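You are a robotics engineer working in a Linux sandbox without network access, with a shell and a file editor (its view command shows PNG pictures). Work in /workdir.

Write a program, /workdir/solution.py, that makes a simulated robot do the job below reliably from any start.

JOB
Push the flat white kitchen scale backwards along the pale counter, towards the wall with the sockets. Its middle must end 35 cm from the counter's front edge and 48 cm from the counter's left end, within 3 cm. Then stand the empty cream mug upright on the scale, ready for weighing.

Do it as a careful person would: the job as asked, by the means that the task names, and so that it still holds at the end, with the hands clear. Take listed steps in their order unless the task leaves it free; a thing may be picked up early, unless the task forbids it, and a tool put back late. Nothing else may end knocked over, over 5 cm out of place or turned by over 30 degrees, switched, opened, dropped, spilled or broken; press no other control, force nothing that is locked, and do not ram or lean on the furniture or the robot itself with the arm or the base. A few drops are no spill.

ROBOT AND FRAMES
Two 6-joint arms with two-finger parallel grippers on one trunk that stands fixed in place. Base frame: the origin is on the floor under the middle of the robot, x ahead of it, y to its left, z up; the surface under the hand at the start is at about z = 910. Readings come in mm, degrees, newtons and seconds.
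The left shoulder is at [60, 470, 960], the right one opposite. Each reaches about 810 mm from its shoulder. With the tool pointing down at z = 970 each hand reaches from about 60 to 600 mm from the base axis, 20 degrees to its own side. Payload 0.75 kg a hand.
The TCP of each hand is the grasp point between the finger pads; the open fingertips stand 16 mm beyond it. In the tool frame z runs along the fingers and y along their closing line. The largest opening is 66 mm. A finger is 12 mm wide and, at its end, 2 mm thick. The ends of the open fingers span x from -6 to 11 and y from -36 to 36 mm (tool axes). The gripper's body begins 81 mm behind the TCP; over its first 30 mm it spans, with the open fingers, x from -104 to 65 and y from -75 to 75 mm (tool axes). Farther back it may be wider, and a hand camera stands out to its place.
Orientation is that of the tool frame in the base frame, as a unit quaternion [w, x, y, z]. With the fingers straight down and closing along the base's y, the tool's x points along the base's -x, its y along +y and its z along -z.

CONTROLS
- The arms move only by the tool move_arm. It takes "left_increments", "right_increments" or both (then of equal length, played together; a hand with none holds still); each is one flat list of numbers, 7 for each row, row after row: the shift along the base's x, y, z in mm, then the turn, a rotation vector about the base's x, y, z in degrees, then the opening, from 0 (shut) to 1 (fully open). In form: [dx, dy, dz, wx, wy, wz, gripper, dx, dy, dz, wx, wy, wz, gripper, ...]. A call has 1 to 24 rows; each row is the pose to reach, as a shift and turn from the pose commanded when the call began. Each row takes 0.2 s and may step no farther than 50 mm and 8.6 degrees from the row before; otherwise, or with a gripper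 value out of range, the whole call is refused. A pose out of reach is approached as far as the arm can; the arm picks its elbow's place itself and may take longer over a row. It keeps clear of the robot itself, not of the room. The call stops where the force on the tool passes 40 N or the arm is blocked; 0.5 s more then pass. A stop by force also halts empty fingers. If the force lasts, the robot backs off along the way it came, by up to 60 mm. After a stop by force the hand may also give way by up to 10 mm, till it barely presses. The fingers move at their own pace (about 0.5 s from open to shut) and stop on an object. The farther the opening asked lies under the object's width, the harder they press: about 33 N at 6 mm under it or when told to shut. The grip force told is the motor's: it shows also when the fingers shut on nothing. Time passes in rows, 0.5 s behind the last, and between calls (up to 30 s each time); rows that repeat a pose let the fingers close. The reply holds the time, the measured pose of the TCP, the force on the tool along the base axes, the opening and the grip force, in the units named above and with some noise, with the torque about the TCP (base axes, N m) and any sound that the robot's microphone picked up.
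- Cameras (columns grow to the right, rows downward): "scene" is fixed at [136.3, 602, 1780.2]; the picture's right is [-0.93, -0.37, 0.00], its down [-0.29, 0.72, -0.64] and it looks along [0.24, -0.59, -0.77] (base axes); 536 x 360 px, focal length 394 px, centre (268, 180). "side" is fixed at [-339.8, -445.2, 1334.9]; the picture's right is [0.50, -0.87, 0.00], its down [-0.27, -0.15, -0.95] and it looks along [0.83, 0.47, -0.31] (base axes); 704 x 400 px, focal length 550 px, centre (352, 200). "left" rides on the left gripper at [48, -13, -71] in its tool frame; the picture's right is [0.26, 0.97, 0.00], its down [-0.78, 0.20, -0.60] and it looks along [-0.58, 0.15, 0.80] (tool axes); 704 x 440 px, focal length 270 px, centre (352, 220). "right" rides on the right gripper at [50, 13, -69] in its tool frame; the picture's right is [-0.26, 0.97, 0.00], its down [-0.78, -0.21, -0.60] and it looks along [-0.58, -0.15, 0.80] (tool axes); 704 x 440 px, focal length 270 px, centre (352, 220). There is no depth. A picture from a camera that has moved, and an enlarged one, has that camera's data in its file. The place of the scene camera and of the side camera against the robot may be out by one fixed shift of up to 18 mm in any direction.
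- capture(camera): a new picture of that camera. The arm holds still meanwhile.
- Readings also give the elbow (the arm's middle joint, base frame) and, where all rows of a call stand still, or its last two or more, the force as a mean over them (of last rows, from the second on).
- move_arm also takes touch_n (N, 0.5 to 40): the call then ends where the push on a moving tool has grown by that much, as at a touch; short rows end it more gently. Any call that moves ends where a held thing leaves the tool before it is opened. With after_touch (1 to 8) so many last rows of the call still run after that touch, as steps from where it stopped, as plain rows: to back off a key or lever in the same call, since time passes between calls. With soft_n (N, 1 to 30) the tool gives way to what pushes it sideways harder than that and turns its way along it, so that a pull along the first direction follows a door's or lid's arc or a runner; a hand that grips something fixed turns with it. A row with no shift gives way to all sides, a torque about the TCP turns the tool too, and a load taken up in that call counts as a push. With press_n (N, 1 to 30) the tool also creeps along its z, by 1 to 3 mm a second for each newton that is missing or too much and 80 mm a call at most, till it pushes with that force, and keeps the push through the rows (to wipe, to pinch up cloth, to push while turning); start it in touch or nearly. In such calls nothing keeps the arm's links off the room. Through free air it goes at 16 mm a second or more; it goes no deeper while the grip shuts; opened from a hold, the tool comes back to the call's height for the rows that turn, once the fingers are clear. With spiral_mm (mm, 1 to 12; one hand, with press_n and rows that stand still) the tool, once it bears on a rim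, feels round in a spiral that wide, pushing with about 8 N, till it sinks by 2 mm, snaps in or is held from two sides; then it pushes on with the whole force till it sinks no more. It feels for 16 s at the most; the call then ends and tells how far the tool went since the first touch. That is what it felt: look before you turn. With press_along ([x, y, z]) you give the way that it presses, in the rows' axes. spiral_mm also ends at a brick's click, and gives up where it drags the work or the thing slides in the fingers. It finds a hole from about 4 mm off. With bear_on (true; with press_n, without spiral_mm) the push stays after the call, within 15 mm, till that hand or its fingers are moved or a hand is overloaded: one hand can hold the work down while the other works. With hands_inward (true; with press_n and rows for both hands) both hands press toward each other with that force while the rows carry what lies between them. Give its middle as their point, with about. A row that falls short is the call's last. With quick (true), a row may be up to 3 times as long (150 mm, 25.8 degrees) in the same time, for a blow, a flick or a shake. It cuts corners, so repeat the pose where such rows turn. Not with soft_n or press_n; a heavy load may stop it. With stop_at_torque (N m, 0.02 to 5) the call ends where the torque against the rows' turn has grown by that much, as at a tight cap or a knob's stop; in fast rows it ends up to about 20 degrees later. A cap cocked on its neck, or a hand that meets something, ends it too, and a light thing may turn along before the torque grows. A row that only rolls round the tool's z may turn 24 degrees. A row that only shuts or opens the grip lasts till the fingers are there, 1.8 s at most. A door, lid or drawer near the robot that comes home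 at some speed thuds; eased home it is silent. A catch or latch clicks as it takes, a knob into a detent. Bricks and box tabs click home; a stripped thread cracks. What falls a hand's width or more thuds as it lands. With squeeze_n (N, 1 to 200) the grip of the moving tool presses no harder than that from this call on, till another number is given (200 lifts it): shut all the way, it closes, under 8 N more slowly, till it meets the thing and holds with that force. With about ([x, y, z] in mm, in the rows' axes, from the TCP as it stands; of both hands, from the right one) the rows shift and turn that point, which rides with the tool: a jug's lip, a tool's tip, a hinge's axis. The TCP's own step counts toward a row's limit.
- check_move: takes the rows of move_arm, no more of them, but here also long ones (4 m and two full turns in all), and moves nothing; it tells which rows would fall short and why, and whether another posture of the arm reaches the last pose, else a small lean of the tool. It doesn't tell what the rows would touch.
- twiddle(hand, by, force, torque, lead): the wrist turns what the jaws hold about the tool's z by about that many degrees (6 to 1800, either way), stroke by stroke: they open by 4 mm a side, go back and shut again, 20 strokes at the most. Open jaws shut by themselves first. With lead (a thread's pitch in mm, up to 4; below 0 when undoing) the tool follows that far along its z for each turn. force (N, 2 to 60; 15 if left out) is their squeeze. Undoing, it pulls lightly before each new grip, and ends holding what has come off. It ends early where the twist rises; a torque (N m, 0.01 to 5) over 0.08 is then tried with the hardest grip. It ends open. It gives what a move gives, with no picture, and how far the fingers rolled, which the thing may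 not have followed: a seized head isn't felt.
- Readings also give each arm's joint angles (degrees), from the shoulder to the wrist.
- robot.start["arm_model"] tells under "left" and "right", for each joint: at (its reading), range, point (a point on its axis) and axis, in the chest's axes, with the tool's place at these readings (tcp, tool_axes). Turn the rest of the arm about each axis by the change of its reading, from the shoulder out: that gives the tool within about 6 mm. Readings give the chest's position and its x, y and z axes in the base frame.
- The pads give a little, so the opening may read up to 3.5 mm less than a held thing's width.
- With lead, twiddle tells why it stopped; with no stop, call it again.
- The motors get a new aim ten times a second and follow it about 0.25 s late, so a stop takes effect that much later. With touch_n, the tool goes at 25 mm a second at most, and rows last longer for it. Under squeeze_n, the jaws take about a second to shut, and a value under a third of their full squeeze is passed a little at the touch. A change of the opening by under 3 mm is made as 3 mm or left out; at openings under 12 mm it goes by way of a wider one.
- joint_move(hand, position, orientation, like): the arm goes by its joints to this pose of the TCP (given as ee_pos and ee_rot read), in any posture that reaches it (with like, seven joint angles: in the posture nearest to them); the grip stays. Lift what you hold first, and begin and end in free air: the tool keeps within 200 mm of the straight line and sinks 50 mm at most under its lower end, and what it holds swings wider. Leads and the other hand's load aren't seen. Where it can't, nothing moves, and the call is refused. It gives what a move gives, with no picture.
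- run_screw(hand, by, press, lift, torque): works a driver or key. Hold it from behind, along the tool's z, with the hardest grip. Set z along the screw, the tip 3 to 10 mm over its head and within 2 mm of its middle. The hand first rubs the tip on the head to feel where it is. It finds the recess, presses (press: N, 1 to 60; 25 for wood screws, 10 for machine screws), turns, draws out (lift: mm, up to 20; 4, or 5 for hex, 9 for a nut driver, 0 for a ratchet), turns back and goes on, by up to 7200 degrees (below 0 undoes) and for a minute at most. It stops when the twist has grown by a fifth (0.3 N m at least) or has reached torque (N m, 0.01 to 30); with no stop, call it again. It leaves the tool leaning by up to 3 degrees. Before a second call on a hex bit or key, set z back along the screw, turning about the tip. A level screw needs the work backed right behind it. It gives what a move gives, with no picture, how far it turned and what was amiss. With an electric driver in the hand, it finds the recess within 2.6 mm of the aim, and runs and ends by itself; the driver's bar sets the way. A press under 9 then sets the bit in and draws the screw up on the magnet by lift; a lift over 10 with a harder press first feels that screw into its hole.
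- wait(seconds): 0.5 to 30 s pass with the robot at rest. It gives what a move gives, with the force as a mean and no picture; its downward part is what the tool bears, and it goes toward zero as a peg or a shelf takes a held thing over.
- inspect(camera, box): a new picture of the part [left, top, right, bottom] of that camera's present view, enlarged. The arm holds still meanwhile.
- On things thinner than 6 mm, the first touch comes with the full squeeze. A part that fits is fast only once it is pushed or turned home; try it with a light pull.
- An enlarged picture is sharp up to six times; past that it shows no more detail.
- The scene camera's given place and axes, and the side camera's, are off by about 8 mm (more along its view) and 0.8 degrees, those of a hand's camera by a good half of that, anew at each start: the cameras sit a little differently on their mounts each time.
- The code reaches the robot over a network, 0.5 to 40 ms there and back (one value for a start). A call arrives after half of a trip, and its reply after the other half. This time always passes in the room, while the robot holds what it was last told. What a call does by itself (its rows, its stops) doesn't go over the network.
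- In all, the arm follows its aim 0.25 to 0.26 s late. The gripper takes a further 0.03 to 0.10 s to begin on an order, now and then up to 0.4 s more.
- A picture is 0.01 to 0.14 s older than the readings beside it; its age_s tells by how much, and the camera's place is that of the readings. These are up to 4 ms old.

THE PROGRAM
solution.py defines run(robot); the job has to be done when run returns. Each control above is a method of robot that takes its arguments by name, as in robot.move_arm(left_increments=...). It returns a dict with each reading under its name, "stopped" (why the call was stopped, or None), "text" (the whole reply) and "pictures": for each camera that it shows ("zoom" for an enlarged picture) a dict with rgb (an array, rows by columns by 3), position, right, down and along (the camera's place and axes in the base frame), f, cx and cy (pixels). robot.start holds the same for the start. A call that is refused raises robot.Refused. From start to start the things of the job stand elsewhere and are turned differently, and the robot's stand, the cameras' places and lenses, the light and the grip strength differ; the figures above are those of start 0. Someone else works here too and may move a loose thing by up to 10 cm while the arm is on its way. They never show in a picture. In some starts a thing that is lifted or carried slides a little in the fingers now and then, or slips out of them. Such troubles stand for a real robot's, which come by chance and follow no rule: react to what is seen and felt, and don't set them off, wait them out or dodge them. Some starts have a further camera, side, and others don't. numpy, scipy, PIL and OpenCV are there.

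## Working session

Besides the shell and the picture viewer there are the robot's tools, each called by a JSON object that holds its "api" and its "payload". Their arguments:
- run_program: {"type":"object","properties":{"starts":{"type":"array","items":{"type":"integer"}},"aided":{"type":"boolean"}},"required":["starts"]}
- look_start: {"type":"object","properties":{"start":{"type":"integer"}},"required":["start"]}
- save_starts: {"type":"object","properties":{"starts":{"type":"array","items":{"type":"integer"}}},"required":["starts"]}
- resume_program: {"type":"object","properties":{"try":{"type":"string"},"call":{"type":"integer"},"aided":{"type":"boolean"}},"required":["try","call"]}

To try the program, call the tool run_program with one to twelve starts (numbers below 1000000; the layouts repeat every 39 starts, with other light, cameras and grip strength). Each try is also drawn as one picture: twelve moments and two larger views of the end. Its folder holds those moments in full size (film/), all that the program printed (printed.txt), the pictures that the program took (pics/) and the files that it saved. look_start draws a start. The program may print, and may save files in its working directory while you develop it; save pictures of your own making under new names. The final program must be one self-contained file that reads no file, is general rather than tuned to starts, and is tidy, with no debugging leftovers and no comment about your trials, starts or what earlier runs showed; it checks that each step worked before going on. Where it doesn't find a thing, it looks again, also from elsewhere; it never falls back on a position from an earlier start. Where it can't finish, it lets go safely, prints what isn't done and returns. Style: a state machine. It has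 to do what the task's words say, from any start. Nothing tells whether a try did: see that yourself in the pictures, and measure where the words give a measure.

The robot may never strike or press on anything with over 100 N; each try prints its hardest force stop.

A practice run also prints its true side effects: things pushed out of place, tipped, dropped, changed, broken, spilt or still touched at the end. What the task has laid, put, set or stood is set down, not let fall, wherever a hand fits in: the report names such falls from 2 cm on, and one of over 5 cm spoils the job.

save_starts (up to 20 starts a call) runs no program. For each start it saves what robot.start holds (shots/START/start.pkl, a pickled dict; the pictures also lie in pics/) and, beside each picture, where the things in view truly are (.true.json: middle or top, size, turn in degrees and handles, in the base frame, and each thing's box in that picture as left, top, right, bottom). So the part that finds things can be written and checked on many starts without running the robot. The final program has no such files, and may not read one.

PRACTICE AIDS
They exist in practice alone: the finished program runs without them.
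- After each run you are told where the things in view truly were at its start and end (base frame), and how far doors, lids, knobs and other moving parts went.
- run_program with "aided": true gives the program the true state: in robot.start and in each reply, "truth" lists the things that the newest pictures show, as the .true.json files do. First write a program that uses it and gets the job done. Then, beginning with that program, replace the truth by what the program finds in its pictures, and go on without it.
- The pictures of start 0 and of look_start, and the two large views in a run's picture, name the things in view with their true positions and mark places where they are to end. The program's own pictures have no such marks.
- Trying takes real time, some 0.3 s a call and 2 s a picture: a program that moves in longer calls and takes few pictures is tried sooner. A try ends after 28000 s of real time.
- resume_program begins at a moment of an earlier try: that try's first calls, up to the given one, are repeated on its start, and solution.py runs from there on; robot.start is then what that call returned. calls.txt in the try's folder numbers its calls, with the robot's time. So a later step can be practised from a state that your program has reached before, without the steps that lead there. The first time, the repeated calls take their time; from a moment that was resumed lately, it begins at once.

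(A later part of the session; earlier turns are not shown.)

```bash
cd /workdir; cat dev/p7*.py
```

```text
# ---------------------------------------------------------------- planning

LANE_HALF_WIDTH = 175.0


@dataclass
class Room:
    """What the hands have to keep clear of. The back of the counter, where the appliances stand,
    counts as taken but for a lane to the scale's goal."""
    goal: np.ndarray = None
    mugs: tuple = ()

    def clearance(self, points):
        """For each set of points, the least distance of them from the mugs and the back of the counter."""
        lane = -np.inf if self.goal is None else LANE_HALF_WIDTH - np.abs(points[..., 1] - self.goal[1])
        return np.minimum(np.maximum(FREE_AIR_X + 30 - points[..., 0], lane).min(-1), self.mug_clearance(points))

    def mug_clearance(self, points):
        least = np.full(points.shape[:-2], 1e3)
        for mug in self.mugs:
            least = np.minimum(least, mug.distance(points).min(-1))
        return least

    def hides(self, eyes, points):
        """Whether a mug stands between each eye and each point."""
        hidden = np.zeros((len(eyes), len(points)), bool)
        for mug in self.mugs:
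            rays = eyes[:, None] - points
            level = rays[..., :2] * np.clip((mug.rim - points[:, 2]) / rays[..., 2], 0, 1)[..., None]
            nearest = np.clip(((mug.xy - points[:, :2]) * level).sum(-1) / (norm(level) ** 2 + 1e-6), 0, 1)
            hidden |= (norm(points[:, :2] + nearest[..., None] * level - mug.xy) < MUG_RADIUS + 6) & (points[:, 2] < mug.rim - 35)
        return hidden


def in_free_air(hull):
    return (hull[..., 2].min(-1) >= FREE_AIR_Z - 1) & (hull[..., 0].max(-1) <= FREE_AIR_X + 1)


def way_out(arm, room, position, axes):
    """Where the best straight way from a pose into the free air ends; the hand isn't turned on it."""
    hull = placed(arm.hull(), position, axes)
    if in_free_air(hull):
        return position
    angles = grid(bearing(arm.shoulder - position) + rad(span(75, 15)), rad(np.arange(20, 91, 10))).reshape(-1, 2)
    ways = at_height(direction(angles[:, 0]) * np.cos(angles[:, 1:]), np.sin(angles[:, 1]))
    lengths = np.maximum((FREE_AIR_Z - hull[:, 2].min()) / ways[:, 2], (hull[:, 0].max() - FREE_AIR_X) / np.maximum(-ways[:, 0], 0.01))
    shifts = (lengths[:, None] * np.linspace(0, 1, 13)[1:])[..., None] * ways[:, None]
    spare = arm.solve(position + shifts, axes)[1].min(1)
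    clear = np.minimum(room.clearance(hull + shifts[:, :, None]), 30)
    return position + shifts[np.argmax(clear.min(1) + clear.mean(1) + 3 * np.minimum(spare, 8) - lengths / 30), -1]


def choose_lookout(arm, room, poses, needed, wanted, tried, cost):
    """The best of these poses for a picture that shows the needed points, and many of the wanted ones; or None.

    cost(eyes, axes) tells what else speaks against a pose; places near the eyes tried before are shunned."""
    positions, axes = poses
    if not len(positions):
        return None
    eyes = positions + axes @ arm.camera.position
    margins = np.minimum(arm.margins(positions, axes, needed), 7) * ~room.hides(eyes, needed)
    seen = (arm.margins(positions, axes, wanted) > 3) & ~room.hides(eyes, wanted)
    costs = (cost(eyes, axes) + (7 - margins.min(1)) / 3 + (7 - margins.mean(1)) - 2 * seen.mean(1)
             + 0.15 * np.abs(arm.solve(positions, axes)[0] - arm.joints).sum(1))
    for eye in tried:
        costs += 3 * (norm(eyes - eye) < 0.25 * (eye[2] - COUNTER_Z))
    for k in np.argsort(costs)[:3000]:
        hull = placed(arm.hull(), positions[k], axes[k])
        if room.clearance(hull) > 20 and hull[:, 2].min() > SCALE_Z + 40:
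            return positions[k], axes[k]
    return None


def scale_marks(scale):
    corners = grid([-98.0, -74.0], [-66.0, 32.0]).reshape(-1, 2)
    return at_height(scale.outward(np.concatenate([corners, [DISPLAY, LOGO + [0, 21], LOGO - [0, 21]]])), SCALE_Z)


def survey_pose(arm, room, scale, corner, tried):
    """A pose high up, about midway between the scale and the counter's left end, that shows them both."""
    if corner is None:
        needed, middle = scale_marks(scale), scale.xy[1] + 240
        wanted = at_height(grid(COUNTER_FRONT + np.array([0, 100]), scale.xy[1] + np.arange(280, 700, 50)), COUNTER_Z).reshape(-1, 3)
    else:
        needed = np.concatenate([scale_marks(scale), at_height(corner + [[0, 0], [80, 0], [0, -120]], COUNTER_Z)])
        wanted = at_height(corner + [[0, -200], [0, -280], [0, -360], [0, -440], [130, 0], [180, 0]], COUNTER_Z)
        middle = (scale.xy[1] + corner[1]) / 2
    poses = arm.lookouts(np.concatenate([needed, wanted]).mean(0), [COUNTER_FRONT + 25, middle - 150, 1200],
                         [COUNTER_FRONT + 140, middle + 200, 1440])
    return choose_lookout(arm, room, poses, needed, wanted, tried,
                          lambda eyes, _: np.abs(eyes[:, 1] - middle) / 200 + np.maximum(1330 - eyes[:, 2], 0) / 100)


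def overhead_pose(arm, room, needed, wanted, tried):
    """A pose for a steep look down at some points."""
    middle = needed.mean(0)
    poses = arm.lookouts(middle, middle + [-300, -200, 180], middle + [120, 350, 380])
    return choose_lookout(arm, room, poses, needed, wanted, tried, lambda eyes, _: norm(eyes[:, :2] - middle[:2]) / 120)


def close_pose(arm, room, position, axes, needed, heights, tried):
    """A pose much like the given one, some way over it, from which the needed points are in sight."""
    def cost(eyes, others):
        shift = eyes - others @ arm.camera.position - position
        return norm(shift[:, :2]) / 90 + shift[:, 2] / 120 + norm(rotation_vector(others @ axes.T)) / rad(16)

    return choose_lookout(arm, room, arm.poses_over(position, axes, *heights), needed, needed, tried, cost)


# ---------------------------------------------------------------- planning the pushes

PUSH_Z = COUNTER_Z + 8.5
RUN_UP = 22.0


def scale_holds():
    """Ways to set the open fingers against the scale so that it can't turn: against a side, or astride a corner.

    Each is the middle between the tips with their heading, the way the scale then goes, and the leeway in that."""
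    holds = [(Place(-SCALE_HALF * direction(way), way), way, rad(3)) for way in rad([0, 90, -90])]
    for side in (1, -1):
        for heading in rad([35, 45, 55]):
            gap = FULL_OPENING * direction(heading)[::-1]
            holds.append((Place((gap / 2 - SCALE_HALF) * [1, side], side * heading), side * bearing(SCALE_HALF - gap), rad(7)))
    return holds


@dataclass
class Push:
    arm: Arm
    hold: Place
    tilt: float
    shift: np.ndarray
    end: float = None

    def pose(self, scale, along, height=0.0):
        """The tool's pose when it has gone so far from its first touch."""
        axes = tool_axes(scale.yaw + self.hold.yaw, self.tilt)
        tips = scale.outward(self.hold.xy) + np.asarray(along, float)[..., None] * unit(self.shift)
        return at_height(tips - (axes @ [-2, 0, 16])[:2], PUSH_Z + height - (axes @ [3, 0, 16])[2]), axes


def plan_leg(arms, room, scale, hold, shift):
    """The cost of one straight push, and the push as it is best made; the cost is infinite if it can't be."""
    best = np.inf, None
    along = np.linspace(0, norm(shift), 2 + int(norm(shift) / 20))
    swept = room.mug_clearance(at_height(scale.outward(scale_outline(96)) + along[:, None, None] * unit(shift), SCALE_Z))
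    if swept.min() < min(10, swept[0] - 1) or swept.min() <= 0:
        return best
    along = np.concatenate([[-RUN_UP - 15, -RUN_UP], along[::2], along[-1:]])
    heights = np.where(along < -RUN_UP, 45.0, 0.0)
    for arm, tilt in product(arms, rad([0, 6, 12, 18, 24, 30, 36])):
        push = Push(arm, hold, tilt, shift)
        positions, axes = push.pose(scale, along, heights)
        joints, spare = arm.solve(positions, axes)
        cost = (tilt / rad(25)) ** 2 + max(45 - spare.min(), 0) / 40 + max(25 - swept.min(), 0) / 25
        if spare.min() > 12 and np.abs(joints[:, 5]).max() < rad(140) and cost < best[0]:
            clear = room.clearance(placed(arm.hull(), positions, axes)).min()
            cost += max(30 - clear, 0) / 10
            if clear > 10 and cost < best[0]:
                best = cost, push
    return best


def plan_push(arms, room, scale):
    """The first of one or two pushes that bring the scale to its goal, or at least nearer; or None."""
    wanted, holds = room.goal - scale.xy, scale_holds()
    plans = []
    for hold, way, leeway in holds:
        way = scale.yaw + way + np.clip(wrap(bearing(wanted) - scale.yaw - way), -leeway, leeway)
        plans.append([(hold, max(wanted @ direction(way), 0) * direction(way))])
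    for (first, way, _), (second, then, _) in permutations(holds, 2):
        ways = direction(scale.yaw + np.array([way, then]))
        if abs(np.sin(way - then)) > 0.25:
            lengths = np.linalg.solve(ways.T, wanted)
            if lengths.min() > 10:
                plans.append(list(zip((first, second), lengths[:, None] * ways)))

    def left_over(plan):
        return norm(wanted - sum(shift for _, shift in plan))

    def effort(plan):
        sideways = sum(abs(hold.yaw) > rad(80) for hold, _ in plan)
        return len(plan) + 1.5 * sideways + (left_over(plan) / 9) ** 2

    best = np.inf, None
    for plan in sorted((p for p in plans if left_over(p) < min(0.75 * norm(wanted), 22)), key=effort):
        cost, place, pushes = effort(plan), scale, []
        for hold, shift in plan:
            if cost < best[0]:
                more, push = plan_leg(arms, room, place, hold, shift)
                cost, place, pushes = cost + more, Place(place.xy + shift, place.yaw), pushes + [push]
        if cost < best[0]:
            best = cost, pushes[0]
    return best[1]


# ---------------------------------------------------------------- planning the mug's way

CARRY_RIM = SCALE_Z + 22.0 + MUG_HEIGHT


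@dataclass
class Pinch:
    """A grip on a mug's wall, one finger inside: on the hand's left (side 1) or right, the hand leaning along the wall."""
    arm: Arm
    side: int
    tilt: float

    def pose(self, xy, rim, heading):
        axes = tool_axes(heading, self.tilt)
        wall = (MUG_RADIUS - MUG_WALL / 2) * direction(heading + self.side * np.pi / 2)
        depth = np.interp(self.tilt, rad([20, 45]), [15.0, 9.0])
        return at_height(xy + wall + 7 * np.tan(self.tilt) * direction(heading), rim - depth) - axes @ [3, 0, 2], axes

    def clear_pose(self, xy, rim, heading):
        """The pose with the fingers just drawn out of the mug."""
        return self.pose(xy - 10 * np.tan(self.tilt) * direction(heading), rim + 38, heading)


@dataclass
class Carry:
    pinch: Pinch
    heading: float
    turn: float
    via: np.ndarray
    target: Mug
    cost: float

    def way(self, mug):
        """Middles, rim heights and headings from over the mug's place to over its target."""
        stops = np.array([mug.xy, self.via, self.target.xy])
        marks = np.concatenate([[0], np.cumsum(norm(np.diff(stops, axis=0)) + 1e-6)])
        along = np.linspace(0, marks[-1], 2 + int(max(marks[-1] / 18, abs(self.turn) / rad(5))))
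        xy = np.stack([np.interp(along, marks, column) for column in stops.T], -1)
        rims = np.interp(marks[-1] - along, [0, 60], [self.target.rim + 16, CARRY_RIM])
        return xy, rims, self.heading + self.turn * along / marks[-1]


def carried_points(xy, rims, yaws):
    """Points low on the outline of a mug with its handle, for each of its places."""
    handle = np.array([[HANDLE_REACH], [60.0]]) * direction(yaws)[:, None]
    outline = np.concatenate([np.broadcast_to(MUG_RADIUS * RING[::3], (len(xy), 16, 2)), handle], 1)
    return at_height(xy[:, None] + outline, rims[:, None] - 60)


def pinch_costs(pinch, room, mug, headings):
    """What speaks against each heading for a pinch on a mug that stands in a place."""
    arm, costs = pinch.arm, np.full(len(headings), np.inf)
    positions, axes = pinch.pose(mug.xy, mug.rim, headings)
    joints, spare = arm.solve(positions, axes)
    for higher in (pinch.pose(mug.xy, mug.rim + 16, headings), pinch.clear_pose(mug.xy, mug.rim, headings)):
        spare = np.minimum(spare, arm.solve(*higher)[1])
    able = (spare > 7) & (np.abs(joints[:, 5]) < rad(140)) & (np.abs(joints[:, 3]) < rad(100))
    if mug.yaw is not None:
        able &= np.abs(wrap(headings + pinch.side * np.pi / 2 - mug.yaw)) > rad(45)
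    hull = placed(arm.hull(), positions[able], axes[able])
    clear = room.clearance(hull)
    if mug.yaw is not None:
        clear = np.minimum(clear, mug.handle_distance(hull).min(-1) + 4)
    costs[able] = np.where(clear > 10, np.maximum(28 - clear, 0) / 12 + np.maximum(25 - spare[able], 0) / 20, np.inf)
    return costs


def plan_carry(arms, room, mug, targets):
    """The best way to take the mug to one of the targets (pairs of a cost and a place); or None.

    The room must not hold this mug itself."""
    headings, options = rad(np.arange(-180, 180, 6.0)), []
    for arm, side, tilt in product(arms, (1, -1), rad(np.arange(6, 49, 3))):
        pinch = Pinch(arm, side, tilt)
        picks = pinch_costs(pinch, room, mug, headings) + (tilt / rad(26)) ** 3
        if np.isfinite(picks).any():
            for cost, target in targets:
                turns = wrap(headings - headings[:, None])
                costs = cost + picks[:, None] + pinch_costs(pinch, room, target, headings) + np.abs(turns) / rad(150)
                for i in np.argsort(costs.min(1))[:6]:
                    j = np.argmin(costs[i])
                    options.append(Carry(pinch, headings[i], turns[i, j], mug.xy, target, costs[i, j]))
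    for carry in sorted((c for c in options if c.cost < np.inf), key=lambda c: c.cost)[:150]:
        end, arm = carry.target.xy, carry.pinch.arm
        for via in ((mug.xy + end) / 2, np.array([min(mug.xy[0], 450), end[1] + 50]), np.array([330.0, (mug.xy[1] + end[1]) / 2])):
            carry.via = via
            xy, rims, heading = carry.way(mug)
            positions, axes = carry.pinch.pose(xy, rims, heading)
            joints, spare = arm.solve(positions, axes)
            load = room.clearance(carried_points(xy, rims, mug.yaw + heading - carry.heading))
            if (spare.min() > 4 and np.abs(np.diff(joints, axis=0)).max() < rad(20) and load.min() > min(15, load[0] - 1)
                    and room.clearance(placed(arm.hull(MUG_WALL), positions, axes)).min() > 10):
                return carry
    return None


def scale_targets(scale, arms):
    """Places for the mug on the scale: its middle, or a little toward the nearer shoulder."""
    toward = unit(min((arm.shoulder[:2] - scale.xy for arm in arms), key=norm))
    return [(offset / 14, Mug(scale.xy + offset * toward, None, SCALE_Z + MUG_HEIGHT)) for offset in (0, 8, 16)]


def free_spots(room, scale, mug):
    """Places on the counter's front where the mug can stand for a while, the nearest first."""
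    spots = grid(COUNTER_FRONT + np.array([75, 130, 185]), room.goal[1] + np.arange(-100, 401, 50)).reshape(-1, 2)
    from_scale = norm(np.maximum(np.abs(scale.inward(spots)) - SCALE_HALF, 0))
    able = (from_scale > HANDLE_REACH + 15) & (room.mug_clearance(at_height(spots[:, None], COUNTER_Z)) > HANDLE_REACH + 15)
    return [Mug(xy, None) for xy in sorted(spots[able & (norm(spots - mug.xy) > 50)], key=lambda xy: norm(xy - mug.xy))]


def on_scale(mug, scale):
    return bool(mug.rim > COUNTER_Z + MUG_HEIGHT and (np.abs(scale.inward(mug.xy)) < SCALE_HALF - MUG_RADIUS).all())


def plan_loading(arms, room, scale, mug):
    """The carry that brings the mug onto the scale or, where that is hard, to a spot from which it is easier."""
    targets = scale_targets(scale, arms)
    best = plan_carry(arms, room, mug, targets)
    least = best.cost if best else np.inf
    if not best or best.pinch.tilt > rad(43):
        for spot in free_spots(room, scale, mug)[:14]:
            first = plan_carry(arms, room, mug, [(0.0, spot)])
            then = first and plan_carry(arms, room, Mug(spot.xy, mug.yaw + first.turn), targets)
            if then and first.cost + then.cost + 1.5 < least:
                best, least = first, first.cost + then.cost + 1.5
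    return best


def plan_clearing(arms, room, scale, mug):
    """The carry that takes the mug out of the way of the pushes; or None."""
    for spot in free_spots(room, scale, mug):
        carry = plan_carry(arms, room, mug, [(0.0, spot)])
        if carry and plan_push(arms, Room(room.goal, (*room.mugs, Mug(spot.xy, mug.yaw + carry.turn))), scale):
            return carry
    return None
```

```bash
cd /workdir; cat dev/p8*.py; cat dev/harness.py dev/trace.py
```

```text
# ---------------------------------------------------------------- moving and looking

class Setback(Exception):
    """A step went otherwise than planned; the job looks afresh and goes on from what it sees."""


class Hands:
    """Moves the arms and takes pictures."""

    def __init__(self, robot):
        self.robot = robot
        self.arms = self.left, self.right = Arm("left", robot.start), Arm("right", robot.start)

    def read(self, reply):
        for arm in self.arms:
            arm.read(reply)
        return reply

    def capture(self, camera):
        return self.robot.capture(camera=camera)["pictures"][camera]

    def look(self, arm):
        return arm.view(self.capture(arm.name))

    def play(self, arm, path):
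        """Moves along a path of joints; False if the robot stopped on the way."""
        aims = arm.aims([*path, path[-1]])
        for first in range(0, len(aims), 24):
            rows = arm.rows(aims[first:first + 24])
            if self.read(self.robot.move_arm(**{arm.name + "_increments": rows}))["stopped"]:
                arm.aim = arm.reading
                return False
        return True

    def move(self, arm, way):
        """Moves through the air on the path that way() gives. As friction alone can stop it, it tries twice."""
        if not (self.play(arm, way()) or self.play(arm, way())):
            raise Setback(f"the {arm.name} hand was stopped on its way")
        arm.learn_sag()

    def glide(self, arm, position, axes, step=25.0):
        self.move(arm, lambda: arm.line(position, axes, step))

    def settle(self, arm, position, axes, step=15.0):
        for _ in range(3):
            self.glide(arm, position, axes, step)
            if norm(arm.position - position) < 2:
                break
        if norm(arm.position - position) > 10:
            raise Setback(f"the {arm.name} hand doesn't get to its place")

    def travel(self, arm, room, position, axes):
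        """Goes to a pose: straight where that is short and clear, else by way of the free air."""
        positions, turns = map(np.array, zip(*between((arm.position, arm.axes), (position, axes), 25.0)))
        hull = placed(arm.hull(), positions, turns)
        if (len(positions) > 7 or room.clearance(hull).min() < 15 or hull[..., 2].min() < SCALE_Z + 25
                or arm.solve(positions, turns)[1].min() < 5):
            if not in_free_air(placed(arm.hull(), arm.position, arm.axes)):
                self.glide(arm, way_out(arm, room, arm.position, arm.axes), arm.axes)
            entry = way_out(arm, room, position, axes)
            self.move(arm, lambda: arm.swing(entry, axes))
            if norm(entry - position) < 1:
                return
        self.glide(arm, position, axes)

    def park(self, arm, room):
        position = np.array([270.0, 480.0 * arm.side, FREE_AIR_Z + 85])
        if norm(arm.position - position) > 40:
            self.travel(arm, room, position, tool_axes(0.0, rad(10)))

    def look_from(self, arm, room, pose, tried):
        """Takes a picture from a pose, with the other arm out of the way, and notes its eye as tried."""
        if pose is None:
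            raise Setback("there is no place to look from")
        self.park(self.right if arm is self.left else self.left, room)
        self.travel(arm, room, *pose)
        view = self.look(arm)
        tried.append(view.position)
        return view

    def grip(self, arm, opening):
        arm.opening = opening
        self.read(self.robot.move_arm(**{arm.name + "_increments": arm.rows([arm.aim] * 4)}))


# ---------------------------------------------------------------- the job

class Job:
    """The state machine. Each state is a method that gives the next state, or None at the end."""
    MOST_STEPS, MOST_SETBACKS = 70, 10

    def __init__(self, robot):
        self.hands = Hands(robot)
        self.scale = self.goal = self.mug = self.plan = None
        self.mug_seen = False
        self.other_mugs, self.corners, self.failed_eyes = [], [], []
        self.pushes = self.setbacks = 0
        self.undone = ["the scale isn't at its place", "the mug isn't on the scale"]

    def run(self):
        state = self.search
        for _ in range(self.MOST_STEPS):
            try:
                state = state()
            except (Setback, self.hands.robot.Refused) as trouble:
                print(f"{state.__name__}: {trouble}")
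                self.setbacks += 1
                state = self.recover if self.setbacks <= self.MOST_SETBACKS else None
            if state is None:
                break
        for step in (self.let_go, self.park):
            try:
                step()
            except (Setback, self.hands.robot.Refused) as trouble:
                print(f"{step.__name__}: {trouble}")
        print("Not done: " + "; ".join(self.undone) if self.undone else "Done.")

    # ------------------------------------------------------------ what is known

    def room(self, *mugs):
        return Room(self.goal, (*self.other_mugs, *filter(None, mugs)))

    def holder(self):
        return next((arm for arm in self.hands.arms if arm.opening == 0 and 1.5 < arm.width < 3 * MUG_WALL), None)

    def note_mugs(self, view):
        middle = np.array([COUNTER_FRONT + 230, view.position[1]])
        for kind, mug in find_mugs(view, self.scale, middle, (230, 480))[::-1]:
            known = [self.mug] if kind == "cream" else self.other_mugs
            for old in filter(None, known):
                if mug.yaw is None and norm(old.xy - mug.xy) < 25:
                    mug.yaw = old.yaw
            if kind == "cream":
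                self.mug, self.mug_seen = mug, True
            else:
                self.other_mugs = [old for old in known if norm(old.xy - mug.xy) > 120] + [mug]

    # ------------------------------------------------------------ states that look

    def search(self):
        """Finds the scale: where it was last, where the fixed cameras suggest, or anywhere along the counter."""
        hands, arm, tried = self.hands, self.hands.left, []
        middle = np.array([COUNTER_FRONT + 190, 0.0])
        guesses = [guess for camera in ("scene", "side") if camera in hands.robot.start["pictures"]
                   for guess in scale_candidates(View.of(hands.capture(camera)), middle, (230, 450)) if guess[0] > 0.8]
        places = [self.scale, *(place for _, place in sorted(guesses, key=lambda guess: -guess[0])[:1])]
        for spot in [place.xy for place in places if place] + [middle + [0, y] for y in (-150, 50, -270, 200, -50)]:
            needed, wanted = (at_height(spot + radius * RING[::6], SCALE_Z) for radius in (115, 210))
            room = self.room(self.mug)
            fit = find_scale(hands.look_from(arm, room, overhead_pose(arm, room, needed, wanted, tried), tried), spot, (280, 300))
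            if fit:
                view, self.scale, _ = fit
                arm.trust(view)
                self.note_mugs(view)
                return self.survey
        raise Setback("the scale isn't to be seen")

    def survey(self):
        """Measures the scale's place from the counter's corner; two pictures must agree on that corner."""
        arm, misses, self.mug_seen = self.hands.left, 0, False
        for attempt in range(8):
            room = self.room(self.mug)
            pose = survey_pose(arm, room, self.scale, self.corners[-1] if self.corners and attempt != 4 else None, self.failed_eyes)
            read = self.hands.look_from(arm, room, pose, self.failed_eyes)
            fit = find_scale(read, self.scale.xy, (230, 230))
            if fit is None:
                misses += 1
                if misses == 2:
                    return self.search
                continue
            view, self.scale, marks = fit
            self.note_mugs(view)
            measured = measure_counter(read, view, self.scale, marks, self.room(self.mug).mugs)
            if measured:
                view, self.scale, corner, doubt = measured
                agreed = any(norm(corner - earlier) < 25 for earlier in self.corners)
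                self.corners.append(corner)
                if len(marks) == 4 or attempt > 2:
                    arm.trust(view)
                    self.note_mugs(view)
                    if agreed and doubt < 5 + attempt:
                        self.goal, self.failed_eyes = corner + GOAL_FROM_CORNER, []
                        return self.find_mug
        raise Setback("the counter's corner isn't to be made out")

    def find_mug(self):
        """Looks down at the cream mug till its place, its handle and its neighbours are known."""
        arm, tried = self.hands.left, []
        spots = [self.mug.xy] if self.mug else []
        spots += [np.array([COUNTER_FRONT + 130, self.goal[1] + y]) for y in (250, 80, 380, -100)] + [self.scale.xy]
        for looks in range(9):
            if self.mug_seen and (on_scale(self.mug, self.scale) or self.mug.yaw is not None and (self.other_mugs or looks > 1)):
                return self.choose
            if self.mug_seen and looks > 3:
                self.mug.yaw = bearing(self.mug.xy - tried[-1][:2])
                return self.choose
            if not (self.mug_seen or spots):
                break
            spot = self.mug.xy if self.mug_seen else spots.pop(0)
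            needed, wanted = (at_height(spot + radius * RING[::6], COUNTER_Z + MUG_HEIGHT) for radius in (75, 170))
            room = self.room(self.mug)
            self.note_mugs(self.hands.look_from(arm, room, overhead_pose(arm, room, needed, wanted, tried), tried))
        raise Setback("the cream mug isn't to be seen standing")

    def choose(self):
        """Judges what is still to do, and plans the next push or carry."""
        arms, miss = self.hands.arms, norm(self.goal - self.scale.xy)
        loaded = on_scale(self.mug, self.scale)
        self.undone = ([f"the scale is {miss:.0f} mm from its place"] * int(miss > GOAL_TOLERANCE - 5)
                       + ["the mug isn't on the scale"] * (not loaded))
        if miss > (GOAL_TOLERANCE - 5 if loaded else 12 + 2 * self.pushes) and self.pushes < 7:
            self.plan = None if loaded else plan_push(arms, self.room(self.mug), self.scale)
            if self.plan:
                return self.push
            if miss > GOAL_TOLERANCE - 8:
                self.plan = plan_clearing(arms, self.room(), self.scale, self.mug)
                if self.plan:
                    return self.pick_up
        if loaded:
            return None
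        self.plan = plan_loading(arms, self.room(), self.scale, self.mug)
        return self.plan and self.pick_up

    # ------------------------------------------------------------ states that push the scale

    def push(self):
        """Checks the scale from close by, which also shows how the hand stands, and goes down before it."""
        hands, push, arm, tried = self.hands, self.plan, self.plan.arm, []
        room, planned = self.room(self.mug), self.scale
        for _ in range(3):
            pose = close_pose(arm, room, *push.pose(planned, -RUN_UP), scale_marks(planned), (70, 260), tried)
            fit = find_scale(hands.look_from(arm, room, pose, tried), planned.xy, (230, 230))
            if fit:
                break
        else:
            raise Setback("the scale doesn't show from close by")
        view, seen, _ = fit
        twist, self.scale = wrap(planned.yaw - seen.yaw), seen
        seen = Place(Place(view.pivot[:2], twist).outward(seen.xy - view.pivot[:2]), planned.yaw)
        if norm(seen.xy - planned.xy) > 28 or abs(twist) > rad(9):
            raise Setback("the scale isn't where it was")
        arm.trust(view.corrected(0.0, twist * UP))
        way = unit(push.shift)
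        push.end = min(seen.xy @ way, planned.xy @ way) + norm(push.shift)
        self.scale = seen
        hands.travel(arm, room, *push.pose(self.scale, -RUN_UP - 15, 45.0))
        self.follow_scale(arm)
        hands.settle(arm, *push.pose(self.scale, -RUN_UP, 4.0))
        return self.shove

    def follow_scale(self, arm):
        """Checks that the scale is where it should be by now, and refines its place and the hand's pose."""
        view = self.hands.look(arm)
        fit = fit_scale(view, self.scale) or find_scale(view, self.scale.xy, (230, 230))
        if fit:
            view, seen, _ = fit
            if norm(seen.xy - self.scale.xy) > 20 or abs(wrap(seen.yaw - self.scale.yaw)) > rad(9):
                self.scale = seen
                raise Setback("the scale isn't where it should be")
            arm.trust(view)
            self.scale = Place(seen.xy, self.scale.yaw)

    def shove(self):
        """Slides the scale in short strokes, with a look after each."""
        hands, push, arm = self.hands, self.plan, self.plan.arm
        way, stops = unit(push.shift), 0
        self.pushes += 1
        self.follow_scale(arm)
        hands.settle(arm, *push.pose(self.scale, -10.0))
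        for _ in range(12):
            left = push.end - self.scale.xy @ way
            if left < 4 or stops > 2:
                break
            stroke = left / np.ceil(left / 45)
            position, axes = push.pose(self.scale, stroke)
            stops += not hands.play(arm, arm.line(position, axes, 8.0))
            self.scale = Place(self.scale.xy + max(stroke + (arm.position - position)[:2] @ way, 0) * way, self.scale.yaw)
            self.follow_scale(arm)
        hands.glide(arm, *push.pose(self.scale, -RUN_UP, 6.0), 10.0)
        hands.glide(arm, *push.pose(self.scale, -RUN_UP - 15, 45.0))
        return self.survey

    # ------------------------------------------------------------ states that move the mug

    def sight_mug(self, view):
        """Refines the mug's place and the hand's pose from a close picture; False if the mug doesn't show."""
        for score, xy in rim_candidates(view, self.mug.xy, (130, 130), self.mug.rim)[:2]:
            seen = replace(self.mug, xy=xy)
            kind, near = mug_kind(view, seen), norm(xy - self.mug.xy) < 28
            fit = score > 0.4 and (kind == "cream" or near and kind is None) and fit_mug(view, seen)
            if fit:
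                view, self.mug = fit
                if not near:
                    self.mug.yaw = None
                    raise Setback("the mug isn't where it was")
                self.plan.pinch.arm.trust(view)
                return True
        return False

    def pick_up(self):
        """Checks the mug from close by and pinches its wall."""
        hands, carry, pinch, arm, tried = self.hands, self.plan, self.plan.pinch, self.plan.pinch.arm, []
        room, rim = self.room(self.mug), at_height(self.mug.xy + MUG_RADIUS * RING[::6], self.mug.rim)
        for _ in range(3):
            pose = close_pose(arm, room, *pinch.pose(self.mug.xy, self.mug.rim, carry.heading), rim, (70, 200), tried)
            if self.sight_mug(hands.look_from(arm, room, pose, tried)):
                break
        else:
            raise Setback("the mug doesn't show from close by")
        hands.glide(arm, *pinch.clear_pose(self.mug.xy, self.mug.rim + 6, carry.heading), 15.0)
        self.sight_mug(hands.look(arm))
        hands.settle(arm, *pinch.pose(self.mug.xy, self.mug.rim, carry.heading), 10.0)
        hands.grip(arm, 0.0)
        if not self.holder():
            raise Setback("the fingers missed the mug's wall")
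        return self.carry

    def carry(self):
        """Lifts the mug a little and takes it over its target."""
        hands, carry, pinch, arm = self.hands, self.plan, self.plan.pinch, self.plan.pinch.arm
        xy, rims, headings = carry.way(self.mug)
        hands.glide(arm, *pinch.pose(xy[0], rims[0], headings[0]), 8.0)
        path = arm.solve(*pinch.pose(xy, rims, headings))[0]
        for part in np.array_split(np.arange(len(path)), 1 + len(path) // 6):
            hands.look(arm)
            if not self.holder():
                raise Setback("the mug slipped out")
            hands.move(arm, lambda: path[part][np.argmin(norm(path[part] - arm.joints)):])
            self.mug = Mug(xy[part[-1]], self.mug.yaw, self.mug.rim)
        hands.look(arm)
        return self.set_down

    def set_down(self):
        carry = self.plan
        self.lower(carry.target.xy, carry.target.rim, carry.heading + carry.turn)
        self.mug = replace(carry.target, yaw=self.mug.yaw + carry.turn)
        return self.survey

    def lower(self, xy, rim, heading):
        """Lowers the held mug till it stands, which holds the hand back, and lets it go."""
        hands, pinch, arm = self.hands, self.plan.pinch, self.plan.pinch.arm
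        hands.settle(arm, *pinch.pose(xy, rim + 16, heading), 6.0)
        for height in np.arange(12.0, -25.0, -4.0):
            position, axes = pinch.pose(xy, rim + height, heading)
            if not hands.play(arm, arm.line(position, axes, 5.0)) or arm.position[2] - position[2] > 5:
                break
        hands.play(arm, [arm.joints])
        hands.grip(arm, FULL_OPENING)
        hands.glide(arm, *pinch.clear_pose(xy, rim + 6, heading), 10.0)

    # ------------------------------------------------------------ states after a setback and at the end

    def recover(self):
        self.let_go()
        return self.survey if self.scale else self.search

    def let_go(self):
        for arm in self.hands.arms:
            if arm.opening < FULL_OPENING:
                self.hands.grip(arm, FULL_OPENING)

    def park(self):
        for arm in self.hands.arms:
            self.hands.park(arm, self.room(self.mug))


def run(robot):
    Job(robot).run()


# ======== development only
import pickle, traceback, time
np.set_printoptions(precision=1,suppress=True,linewidth=200)
def note_truth(truth,r):
    T=r.get('truth') or []
    m=sorted([t for t in T if t['name']=='mug'],key=lambda t:t['centre'][1])
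    for t in T: truth[t['name']]=t
    if len(m)==2 and 'blue' not in truth: truth['blue']=m[1]
    if 'blue' in truth and m:
        d=[norm(np.array(t['centre'])-truth['blue']['centre']) for t in m]
        for t,e in zip(m,d):
            truth['blue' if (e==min(d) and (len(m)==2 or e<15)) else 'cream']=t
    elif m: truth['cream']=m[0]
def true_mug(t): return Mug(np.array(t['centre'][:2])-19*direction(rad(t['yaw'])),rad(t['yaw']),t['centre'][2]+47.5)
def true_scale(T): return Place(np.array(T['kitchen scale']['centre'][:2]),rad(T['kitchen scale']['yaw']+90))
def true_corner(T): return np.array([280,T['tea counter worktop']['top'][1]+750])
class Spy:
    def __init__(s,robot): s._r=robot; s.start=robot.start; s.Refused=robot.Refused; s.log=[('start',{},robot.start)]; s.truth={}; note_truth(s.truth,robot.start)
    def __getattr__(s,n):
        f=getattr(s._r,n)
        def g(**k):
            r=f(**k); s.log.append((n,k,r)); note_truth(s.truth,r); return r
        return g
    def mark(s,tag,**k): s.log.append(('mark',dict(tag=tag,**k),{}))
    def save(s): pickle.dump(s.log,open('log.pkl','wb'))

_run=run
def run(robot):
    spy=Spy(robot); job=Job(spy); T=spy.truth; out=open('trace.txt','w')
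    def log(*a): print(*a,file=out,flush=True)
    def ncall(): return sum(n not in('mark','start') for n,_,_ in spy.log)
    def clock(): return [r['clock'] for _,_,r in spy.log if 'clock' in r][-1]
    def truth():
        s=''
        if 'kitchen scale' in T:
            S=true_scale(T); s+=f' |TS{S.xy}{np.degrees(S.yaw):.0f}'
            if job.scale is not None: s+=f' d{job.scale.xy-S.xy}{np.degrees(wrap(job.scale.yaw-S.yaw)):.1f}'
        if 'cream' in T:
            M=true_mug(T['cream']); s+=f' TM{M.xy} z{T["cream"]["foot_top_z"][0]} t{T["cream"]["tilt"]}'
            if job.mug is not None: s+=f' d{job.mug.xy-M.xy}{None if job.mug.yaw is None else round(np.degrees(wrap(job.mug.yaw-M.yaw)))}'
        return s
    now=['']
    def wrap_state(n):
        f=getattr(job,n)
        def g(*a):
            now[0]=n; extra=''
            p=job.plan
            if n=='push': extra=f' {p.arm.name} hold{np.degrees(p.hold.yaw):.0f} tilt{np.degrees(p.tilt):.0f} shift{p.shift}'
            if n=='pick_up': extra=f' {p.pinch.arm.name} s{p.pinch.side} t{np.degrees(p.pinch.tilt):.0f} h{np.degrees(p.heading):.0f} turn{np.degrees(p.turn):.0f} to{p.target.xy}{p.target.rim}'
            if n=='choose': extra=f' miss{job.goal-job.scale.xy} others{[m.xy for m in job.other_mugs]}'
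            log(f'#{ncall()} {clock():.0f}s {n.upper()}{extra}{truth()}')
            try: return f(*a)
            except Exception as e: log('  !!',repr(e)); raise
        g.__name__=n; setattr(job,n,g)
    for n in STATES:
        if hasattr(job,n): wrap_state(n)
    h=job.hands; cap=h.capture; play=h.play
    def capture(camera):
        spy.mark(now[0],errors={a.name:a.error.copy() for a in h.arms}); p=cap(camera); log(f'  #{ncall()} pic {camera}{truth()}'); return p
    h.capture=capture
    def play_(arm,path):
        ok=play(arm,path); P=arm.pose(path[-1])[0]; r=spy.log[-1][2]
        if not ok or now[0] in VERBOSE: log(f'  #{ncall()} mv {arm.name[0]} at{arm.position} err{arm.position-P} F{np.array(r[arm.name+"_force"])} w{arm.width}','' if ok else 'STOP '+r['stopped'][:70])
        return ok
    h.play=play_
    for a in h.arms:
        def tr(view,a=a,f=a.trust):
            P=a.position.copy(); A=a.axes.copy(); f(view); log(f'    trust {a.name[0]} dP{a.position-P} dA{np.degrees(rotation_vector(a.axes@A.T))} q{np.degrees(a.error)} tcp{a.position-a.reading[0]} cal{a.calibrated}')
        a.trust=tr
    try: job.run()
    except Exception: log(traceback.format_exc()); print('CRASH',traceback.format_exc()[-400:])
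    finally:
        log(f'#{ncall()} {clock():.0f}s END{truth()}'); spy.save()
STATES='search survey find_mug choose push shove pick_up carry set_down recover check_scale right_mug'.split()
VERBOSE=('shove','pick_up','carry','set_down')
```

```bash
cd /workdir; cat runs/009_start0/trace.txt | cut -c1-220; cat dev/t10.py; cat dev/show.py dev/ed.py
```

```text
#0 0s SEARCH |TS[ 484. -253.]0 TM[341.7 -44. ] z910.0 t0
  #1 pic scene |TS[ 484. -253.]0 TM[341.7 -44. ] z910.0 t0
  #2 pic side |TS[ 484. -253.]0 TM[341.7 -44. ] z910.0 t0
  #6 pic left |TS[ 484. -253.]0 TM[341.7 -44. ] z910.0 t0
    trust l dP[ 2.1 -0.1 -4.9] dA[-0.1 -1.9 -0. ] q[-0.   0.2  0.4 -0.  -0.8  2.3] tcp[ 2.1 -0.1 -4.9] calTrue
#6 10s SURVEY |TS[ 484. -253.]0 d[8.3 0.3]1.2 TM[341.7 -44. ] z910.0 t0 d[ 4.3 -0.8]None
  #9 pic left |TS[ 484. -253.]0 d[8.3 0.3]1.2 TM[341.7 -44. ] z910.0 t0 d[ 4.3 -0.8]None
  #11 pic left |TS[ 484. -253.]0 d[ 3.8 -9.1]0.7 TM[341.7 -44. ] z910.0 t0 d[ 2.8 -4.5]-1
    trust l dP[ 0.6  2.2 -1.5] dA[ 1.  -0.1  0.1] q[-0.   0.3  0.   0.8  0.   2.2] tcp[ 3.4  0.5 -4. ] calTrue
#11 21s FIND_MUG |TS[ 484. -253.]0 d[ 5.5 -4.1]0.1 TM[341.7 -44. ] z910.0 t0 d[ 4.3 -2.4]2
#11 21s CHOOSE miss[140.9  75.5] others[array([494.5, 201.1])] |TS[ 484. -253.]0 d[ 5.5 -4.1]0.1 TM[341.7 -44. ] z910.0 t0 d[ 4.3 -2.4]2
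#11 21s PUSH right hold45 tilt0 shift[140.9  75.5] |TS[ 484. -253.]0 d[ 5.5 -4.1]0.1 TM[341.7 -44. ] z910.0 t0 d[ 4.3 -2.4]2
  #15 pic right |TS[ 484. -253.]0 d[ 5.5 -4.1]0.1 TM[341.7 -44. ] z910.0 t0 d[ 4.3 -2.4]2
    trust r dP[ -2.1 -14.1   1.9] dA[-4.   0.6 -2.5] q[-0.  -0.1 -0.3 -3.6  2.4  3.2] tcp[ -2.1 -14.1   1.9] calTrue
  #17 pic right |TS[ 484. -253.]0 d[ -0.6 -15.3]0.1 TM[341.7 -44. ] z910.0 t0 d[ 4.3 -2.4]2
    trust r dP[-3.7 -1.2  6.2] dA[-0.3  1.1 -0. ] q[-0.  -0.4 -1.2 -3.5  4.7  3.1] tcp[ -5.6 -14.9   7.8] calTrue
#18 35s SHOVE |TS[ 484. -253.]0 d[ -2.5 -12.3]0.1 TM[341.7 -44. ] z910.0 t0 d[ 4.3 -2.4]2
  #19 pic right |TS[ 484. -253.]0 d[ -2.5 -12.3]0.1 TM[341.7 -44. ] z910.0 t0 d[ 4.3 -2.4]2
  #20 mv r at[ 385.4 -332.7  935.4] err[0.7 0.5 0.9] F[-13.1  -6.   -1.5] w66.0 
  #21 mv r at[ 428.1 -314.9  935.9] err[-0.7 -5.4  1.4] F[-17.9  -8.7   5.3] w66.0 
  #22 pic right |TS[ 523. -236.]2 d[ -9.  -11.9]-1.9 TM[341.7 -44. ] z910.0 t0 d[ 4.3 -2.4]2
  #23 mv r at[ 460.3 -297.1  936.3] err[-1.9 -5.5  1.8] F[-17.7 -11.    6.9] w66.0 
  #24 pic right |TS[ 555. -218.]2 d[ -8.5 -12.5]-1.9 TM[341.7 -44. ] z910.0 t0 d[ 4.3 -2.4]2
  #25 mv r at[ 495.9 -278.9  936.7] err[-0.7 -5.7  2.2] F[-16.7 -10.    8.1] w66.0 
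  #26 pic right |TS[ 591. -199.]2 d[ -9.4 -12.6]-1.9 TM[341.7 -44. ] z910.0 t0 d[ 4.3 -2.4]2
    trust r dP[-2.8 -0.8  0.1] dA[-0.2  0.8  0. ] q[-0.  -0.4 -1.2 -3.4  5.5  3.1] tcp[ -7.8 -15.9   8.9] calTrue
  #27 mv r at[ 533.2 -259.3  936.9] err[-1.8 -5.8  2.4] F[-22.9 -11.7   6.3] w66.0 
  #28 pic right |TS[ 630. -176.]3 d[-10.8 -16.4]-2.9 TM[341.7 -44. ] z910.0 t0 d[ 4.3 -2.4]2
    trust r dP[ 2.4  1.2 -3.1] dA[ 0.3 -0.7 -0. ] q[-0.  -0.3 -0.8 -3.4  4.2  3.1] tcp[ -5.8 -15.2   5.9] calTrue
  #29 mv r at[ 522.6 -261.6  934.4] err[ 0.7 -0.9 -6.1] F[21.6  8.9  4.2] w66.0 
  #30 mv r at[ 509.8 -267.8  976.7] err[ 1.1 -0.  -2.8] F[-0.3 -0.2 -7.7] w66.0 
#30 49s SURVEY |TS[ 630. -176.]3 d[ -0.7 -11.1]-2.9 TM[341.7 -44. ] z910.0 t0 d[ 4.3 -2.4]2
  #34 pic left |TS[ 630. -176.]3 d[ -0.7 -11.1]-2.9 TM[341.7 -44. ] z910.0 t0 d[ 4.3 -2.4]2
    trust l dP[ 0.4  0.5 -1.4] dA[ 0.2 -0.   0.1] q[-0.   0.1  0.5  1.  -0.2  2.2] tcp[ 3.9  0.6 -4.8] calTrue
#34 59s FIND_MUG |TS[ 630. -176.]3 d[ 7.4 -2.7]-0.2 TM[341.7 -44. ] z910.0 t0 d[ 5.8 -0.8]-1
#34 59s CHOOSE miss[-6.5 -3.6] others[array([494.5, 199.7])] |TS[ 630. -176.]3 d[ 7.4 -2.7]-0.2 TM[341.7 -44. ] z910.0 t0 d[ 5.8 -0.8]-1
#34 59s PICK_UP right s1 t33 h6 turn36 to[ 637.4 -178.7]1023.0 |TS[ 630. -176.]3 d[ 7.4 -2.7]-0.2 TM[341.7 -44. ] z910.0 t0 d[ 5.8 -0.8]-1
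  #35 mv l at[ 263.9  477.2 1121.9] err[-6.1 -2.8 -8.1] F[10.5 -0.7  9.3] w66.0 
  #36 mv r at[ 301.   -16.7 1071.3] err[-3.7  4.1 -7.1] F[ -4.4 -22.6  -9.8] w66.0 
  #37 pic right |TS[ 630. -176.]3 d[ 7.4 -2.7]-0.2 TM[341.7 -44. ] z910.0 t0 d[ 5.8 -0.8]-1
    trust r dP[-11.4   2.9 -13.6] dA[1.  3.8 0. ] q[-0.  -0.5  0.9  0.6  3.4  4.2] tcp[ -5.8 -13.6  -2.2] calTrue
  #38 mv r at[ 324.3  -19.2 1035.3] err[ 0.8 -0.5 -5.1] F[ 5.5 19.1  2.9] w66.0 
  #39 pic right |TS[ 630. -176.]3 d[ 7.4 -2.7]-0.2 TM[341.7 -44. ] z910.0 t0 d[-13.8 -11.5]-1
    trust r dP[ 3.7 -1.  -0.5] dA[-0.3 -1.3 -0. ] q[-0.  -0.5  1.4 -0.8  2.9  4.6] tcp[ -1.2 -15.   -4.4] calTrue
  #40 mv r at[335.1 -20.6 999.9] err[ 0.2 -2.   3.4] F[0.  5.9 5.3] w66.0 
  #41 mv r at[335.9 -18.7 996.6] err[ 0.9 -0.1  0.2] F[ -5.4 -18.4  -4.8] w66.0 
#42 76s CARRY |TS[ 630. -176.]3 d[ 7.4 -2.7]-0.2 TM[346.4 -42.2] z910.0 t1 d[-13.5 -13.9]-8
  #43 mv r at[ 334.3  -16.3 1027.1] err[-0.7  2.3 -9.3] F[  1.   -0.7 -11.9] w6.3 
  #44 pic right |TS[ 630. -176.]3 d[ 7.4 -2.7]-0.2 TM[344.  -40.2] z938.0 t1 d[-11.1 -15.8]-9
  #45 mv r at[ 395.1  -41.9 1034.4] err[-0.2 -0.4 -2. ] F[ 8.4 19.8  0.3] w6.3 
  #46 pic right |TS[ 630. -176.]3 d[ 7.4 -2.7]-0.2 TM[411.8 -64.7] z947.0 t2 d[-13.5 -14.1]-16
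  #47 mv r at[ 470.3  -70.5 1042.3] err[-0.6  0.5  5.9] F[-14.6 -15.3  -7.7] w6.3 
  #48 pic right |TS[ 630. -176.]3 d[ 7.4 -2.7]-0.2 TM[494.7 -91.9] z954.0 t3 d[-14.8 -15.4]-26
  #49 mv r at[ 545.6 -108.7 1036.1] err[ 1.5 -0.7 -0.3] F[-20.3 -14.5 -11.4] w6.3 
  #50 pic right |TS[ 630. -176.]3 d[ 7.4 -2.7]-0.2 TM[ 577.1 -129.4] z950.0 t3 d[-18.2 -13. ]-35
  #51 mv r at[ 615.8 -150.4 1028.4] err[-1.3 -3.2 -2. ] F[-29.2 -13.8 -13.3] w6.3 
  #52 pic right |TS[ 630. -176.]3 d[ 7.4 -2.7]-0.2 TM[ 651.8 -170.3] z942.0 t2 d[-14.4  -8.3]-44
#52 84s SET_DOWN |TS[ 630. -176.]3 d[ 7.4 -2.7]-0.2 TM[ 651.8 -170.3] z942.0 t2 d[-14.4  -8.3]-44
  #53 mv r at[ 615.5 -147.7 1028.7] err[-1.6 -0.5 -1.7] F[-24.7 -13.1 -10.2] w6.3 
  #54 mv r at[ 617.4 -146.9 1031. ] err[0.3 0.3 0.6] F[-27.  -13.7 -11.5] w6.3 
  #55 mv r at[ 617.5 -146.4 1024.2] err[ 0.4  0.8 -2.2] F[25.2 13.9  6.4] w6.3 
  #56 mv r at[ 618.4 -145.9 1018.8] err[ 1.3  1.2 -3.7] F[25.7 13.8  5.4] w6.3 
  #57 mv r at[ 618.9 -145.9 1018. ] err[ 1.8  1.3 -0.5] F[23.5 12.9  5.2] w6.3 
  #58 mv r at[ 618.6 -146.3 1013.4] err[ 1.5  0.9 -1. ] F[28.5 13.9  8.7] w6.3 
  #59 mv r at[ 618.5 -146.1 1013.4] err[1.3 1.1 2.9] F[26.9 13.4  9.2] w5.9 
  #60 mv r at[ 619.1 -145.8 1013.3] err[2.  1.4 6.9] F[24.4 13.  10.8] w5.9 
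  #61 mv r at[ 620.1 -145.2 1021.3] err[1.  0.6 8. ] F[-24.2 -12.1 -11.8] w5.9 
  #63 mv r at[ 614.5 -151.1 1065.1] err[2.2 0.4 6.7] F[-26.4 -14.2 -12.4] w66.0 
#63 96s SURVEY |TS[ 630. -176.]3 d[ 7.4 -2.7]-0.2 TM[ 660.3 -163.8] z928.0 t0 d[-22.9 -14.9]-10
  #67 pic left |TS[ 630. -176.]3 d[ 7.4 -2.7]-0.2 TM[ 660.3 -163.8] z928.0 t0 d[-22.9 -14.9]-10
  #69 pic left |TS[ 630. -176.]3 d[-3.5 -9.4]0.0 TM[ 660.3 -163.8] z928.0 t0 d[14.2 -8.9]None
    trust l dP[-1.4 -2.   4.7] dA[-0.9  0.4 -0.2] q[-0.   0.5 -0.5  0.1  0.1  1.5] tcp[ 2.4 -0.7 -1.1] calTrue
#69 110s FIND_MUG |TS[ 630. -176.]3 d[  5.6 -14.1]-0.4 TM[ 660.3 -163.8] z928.0 t0 d[  8.2 -14.4]None
#69 110s CHOOSE miss[-9.7  3.7] others[array([493. , 195.3])] |TS[ 630. -176.]3 d[  5.6 -14.1]-0.4 TM[ 660.3 -163.8] z928.0 t0 d[  8.2 -14.4]None
#70 117s END |TS[ 630. -176.]3 d[  5.6 -14.1]-0.4 TM[ 660.3 -163.8] z928.0 t0 d[  8.2 -14.4]None
exec(open('dev/data.py').read())
for d in sys.argv[1:]:
  rows=[]
  for tag,a,v,im,T in hand_views(d,['search','survey','push','pick_up'],False):
        S0=true_scale(T); M0=true_mug(T['cream'])
        if tag=='pick_up':
            c=rim_candidates(v,M0.xy,(40,40),M0.rim); f=c and fit_mug(v,replace(M0,xy=c[0][1]))
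            if not f: continue
            v2,S=f; S0=M0
        else:
            f=find_scale(v,S0.xy,(150,150))
            if not f or (len(f[2])<4 and tag!='push'): continue
            v2,S,m=f
        R=turn(2,S0.yaw-S.yaw); pos=at_height(S0.xy,0)+R@(v2.position-at_height(S.xy,0)); W=R@v2.axes@v.axes.T
        tcp=pos+W@(a.position-v.position)
        w=np.degrees(rotation_vector(W))
        rows.append((a.name[0],a.n,f'{tag[:4]} q{np.round(np.degrees(a.joints))} world{w} tool{w@a.axes} tcp{tcp-a.position}'))
  print(d); last=None
  for r in sorted(rows):
    if r[2][:4]=='surv' and last=='surv' and r[1]%3: continue
    print(*r); last=r[2][:4]
# show.py cols scale run:call,call ...
import sys,pickle,cv2,numpy as np
ims=[]
for a in sys.argv[3:]:
    d,ns=a.split(':'); L=[x for x in pickle.load(open(f'runs/{d}/log.pkl','rb')) if x[0]!='mark']
    for n in ns.split(','):
        im=np.ascontiguousarray(list(L[int(n)][2]['pictures'].values())[0]['rgb'][...,::-1]); im=cv2.resize(im,(704,440))
        cv2.putText(im,f'{d} {n}',(4,24),0,0.8,(0,255,255),2); ims.append(im)
c=int(sys.argv[1]); f=float(sys.argv[2])
while len(ims)%c: ims.append(ims[0]*0)
cv2.imwrite('v/a.png',cv2.resize(np.vstack([np.hstack(ims[i:i+c]) for i in range(0,len(ims),c)]),None,fx=f,fy=f,interpolation=cv2.INTER_AREA))
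def sub(f,a,b):
    f='/workdir/dev/'+f
    s=open(f).read(); assert s.count(a)==1,(f,a,s.count(a)); open(f,'w').write(s.replace(a,b))
def between(f,a,b,new):
    f='/workdir/dev/'+f
    s=open(f).read(); i=s.index(a); j=s.index(b,i) if b else len(s); open(f,'w').write(s[:i]+new+s[j:])
```

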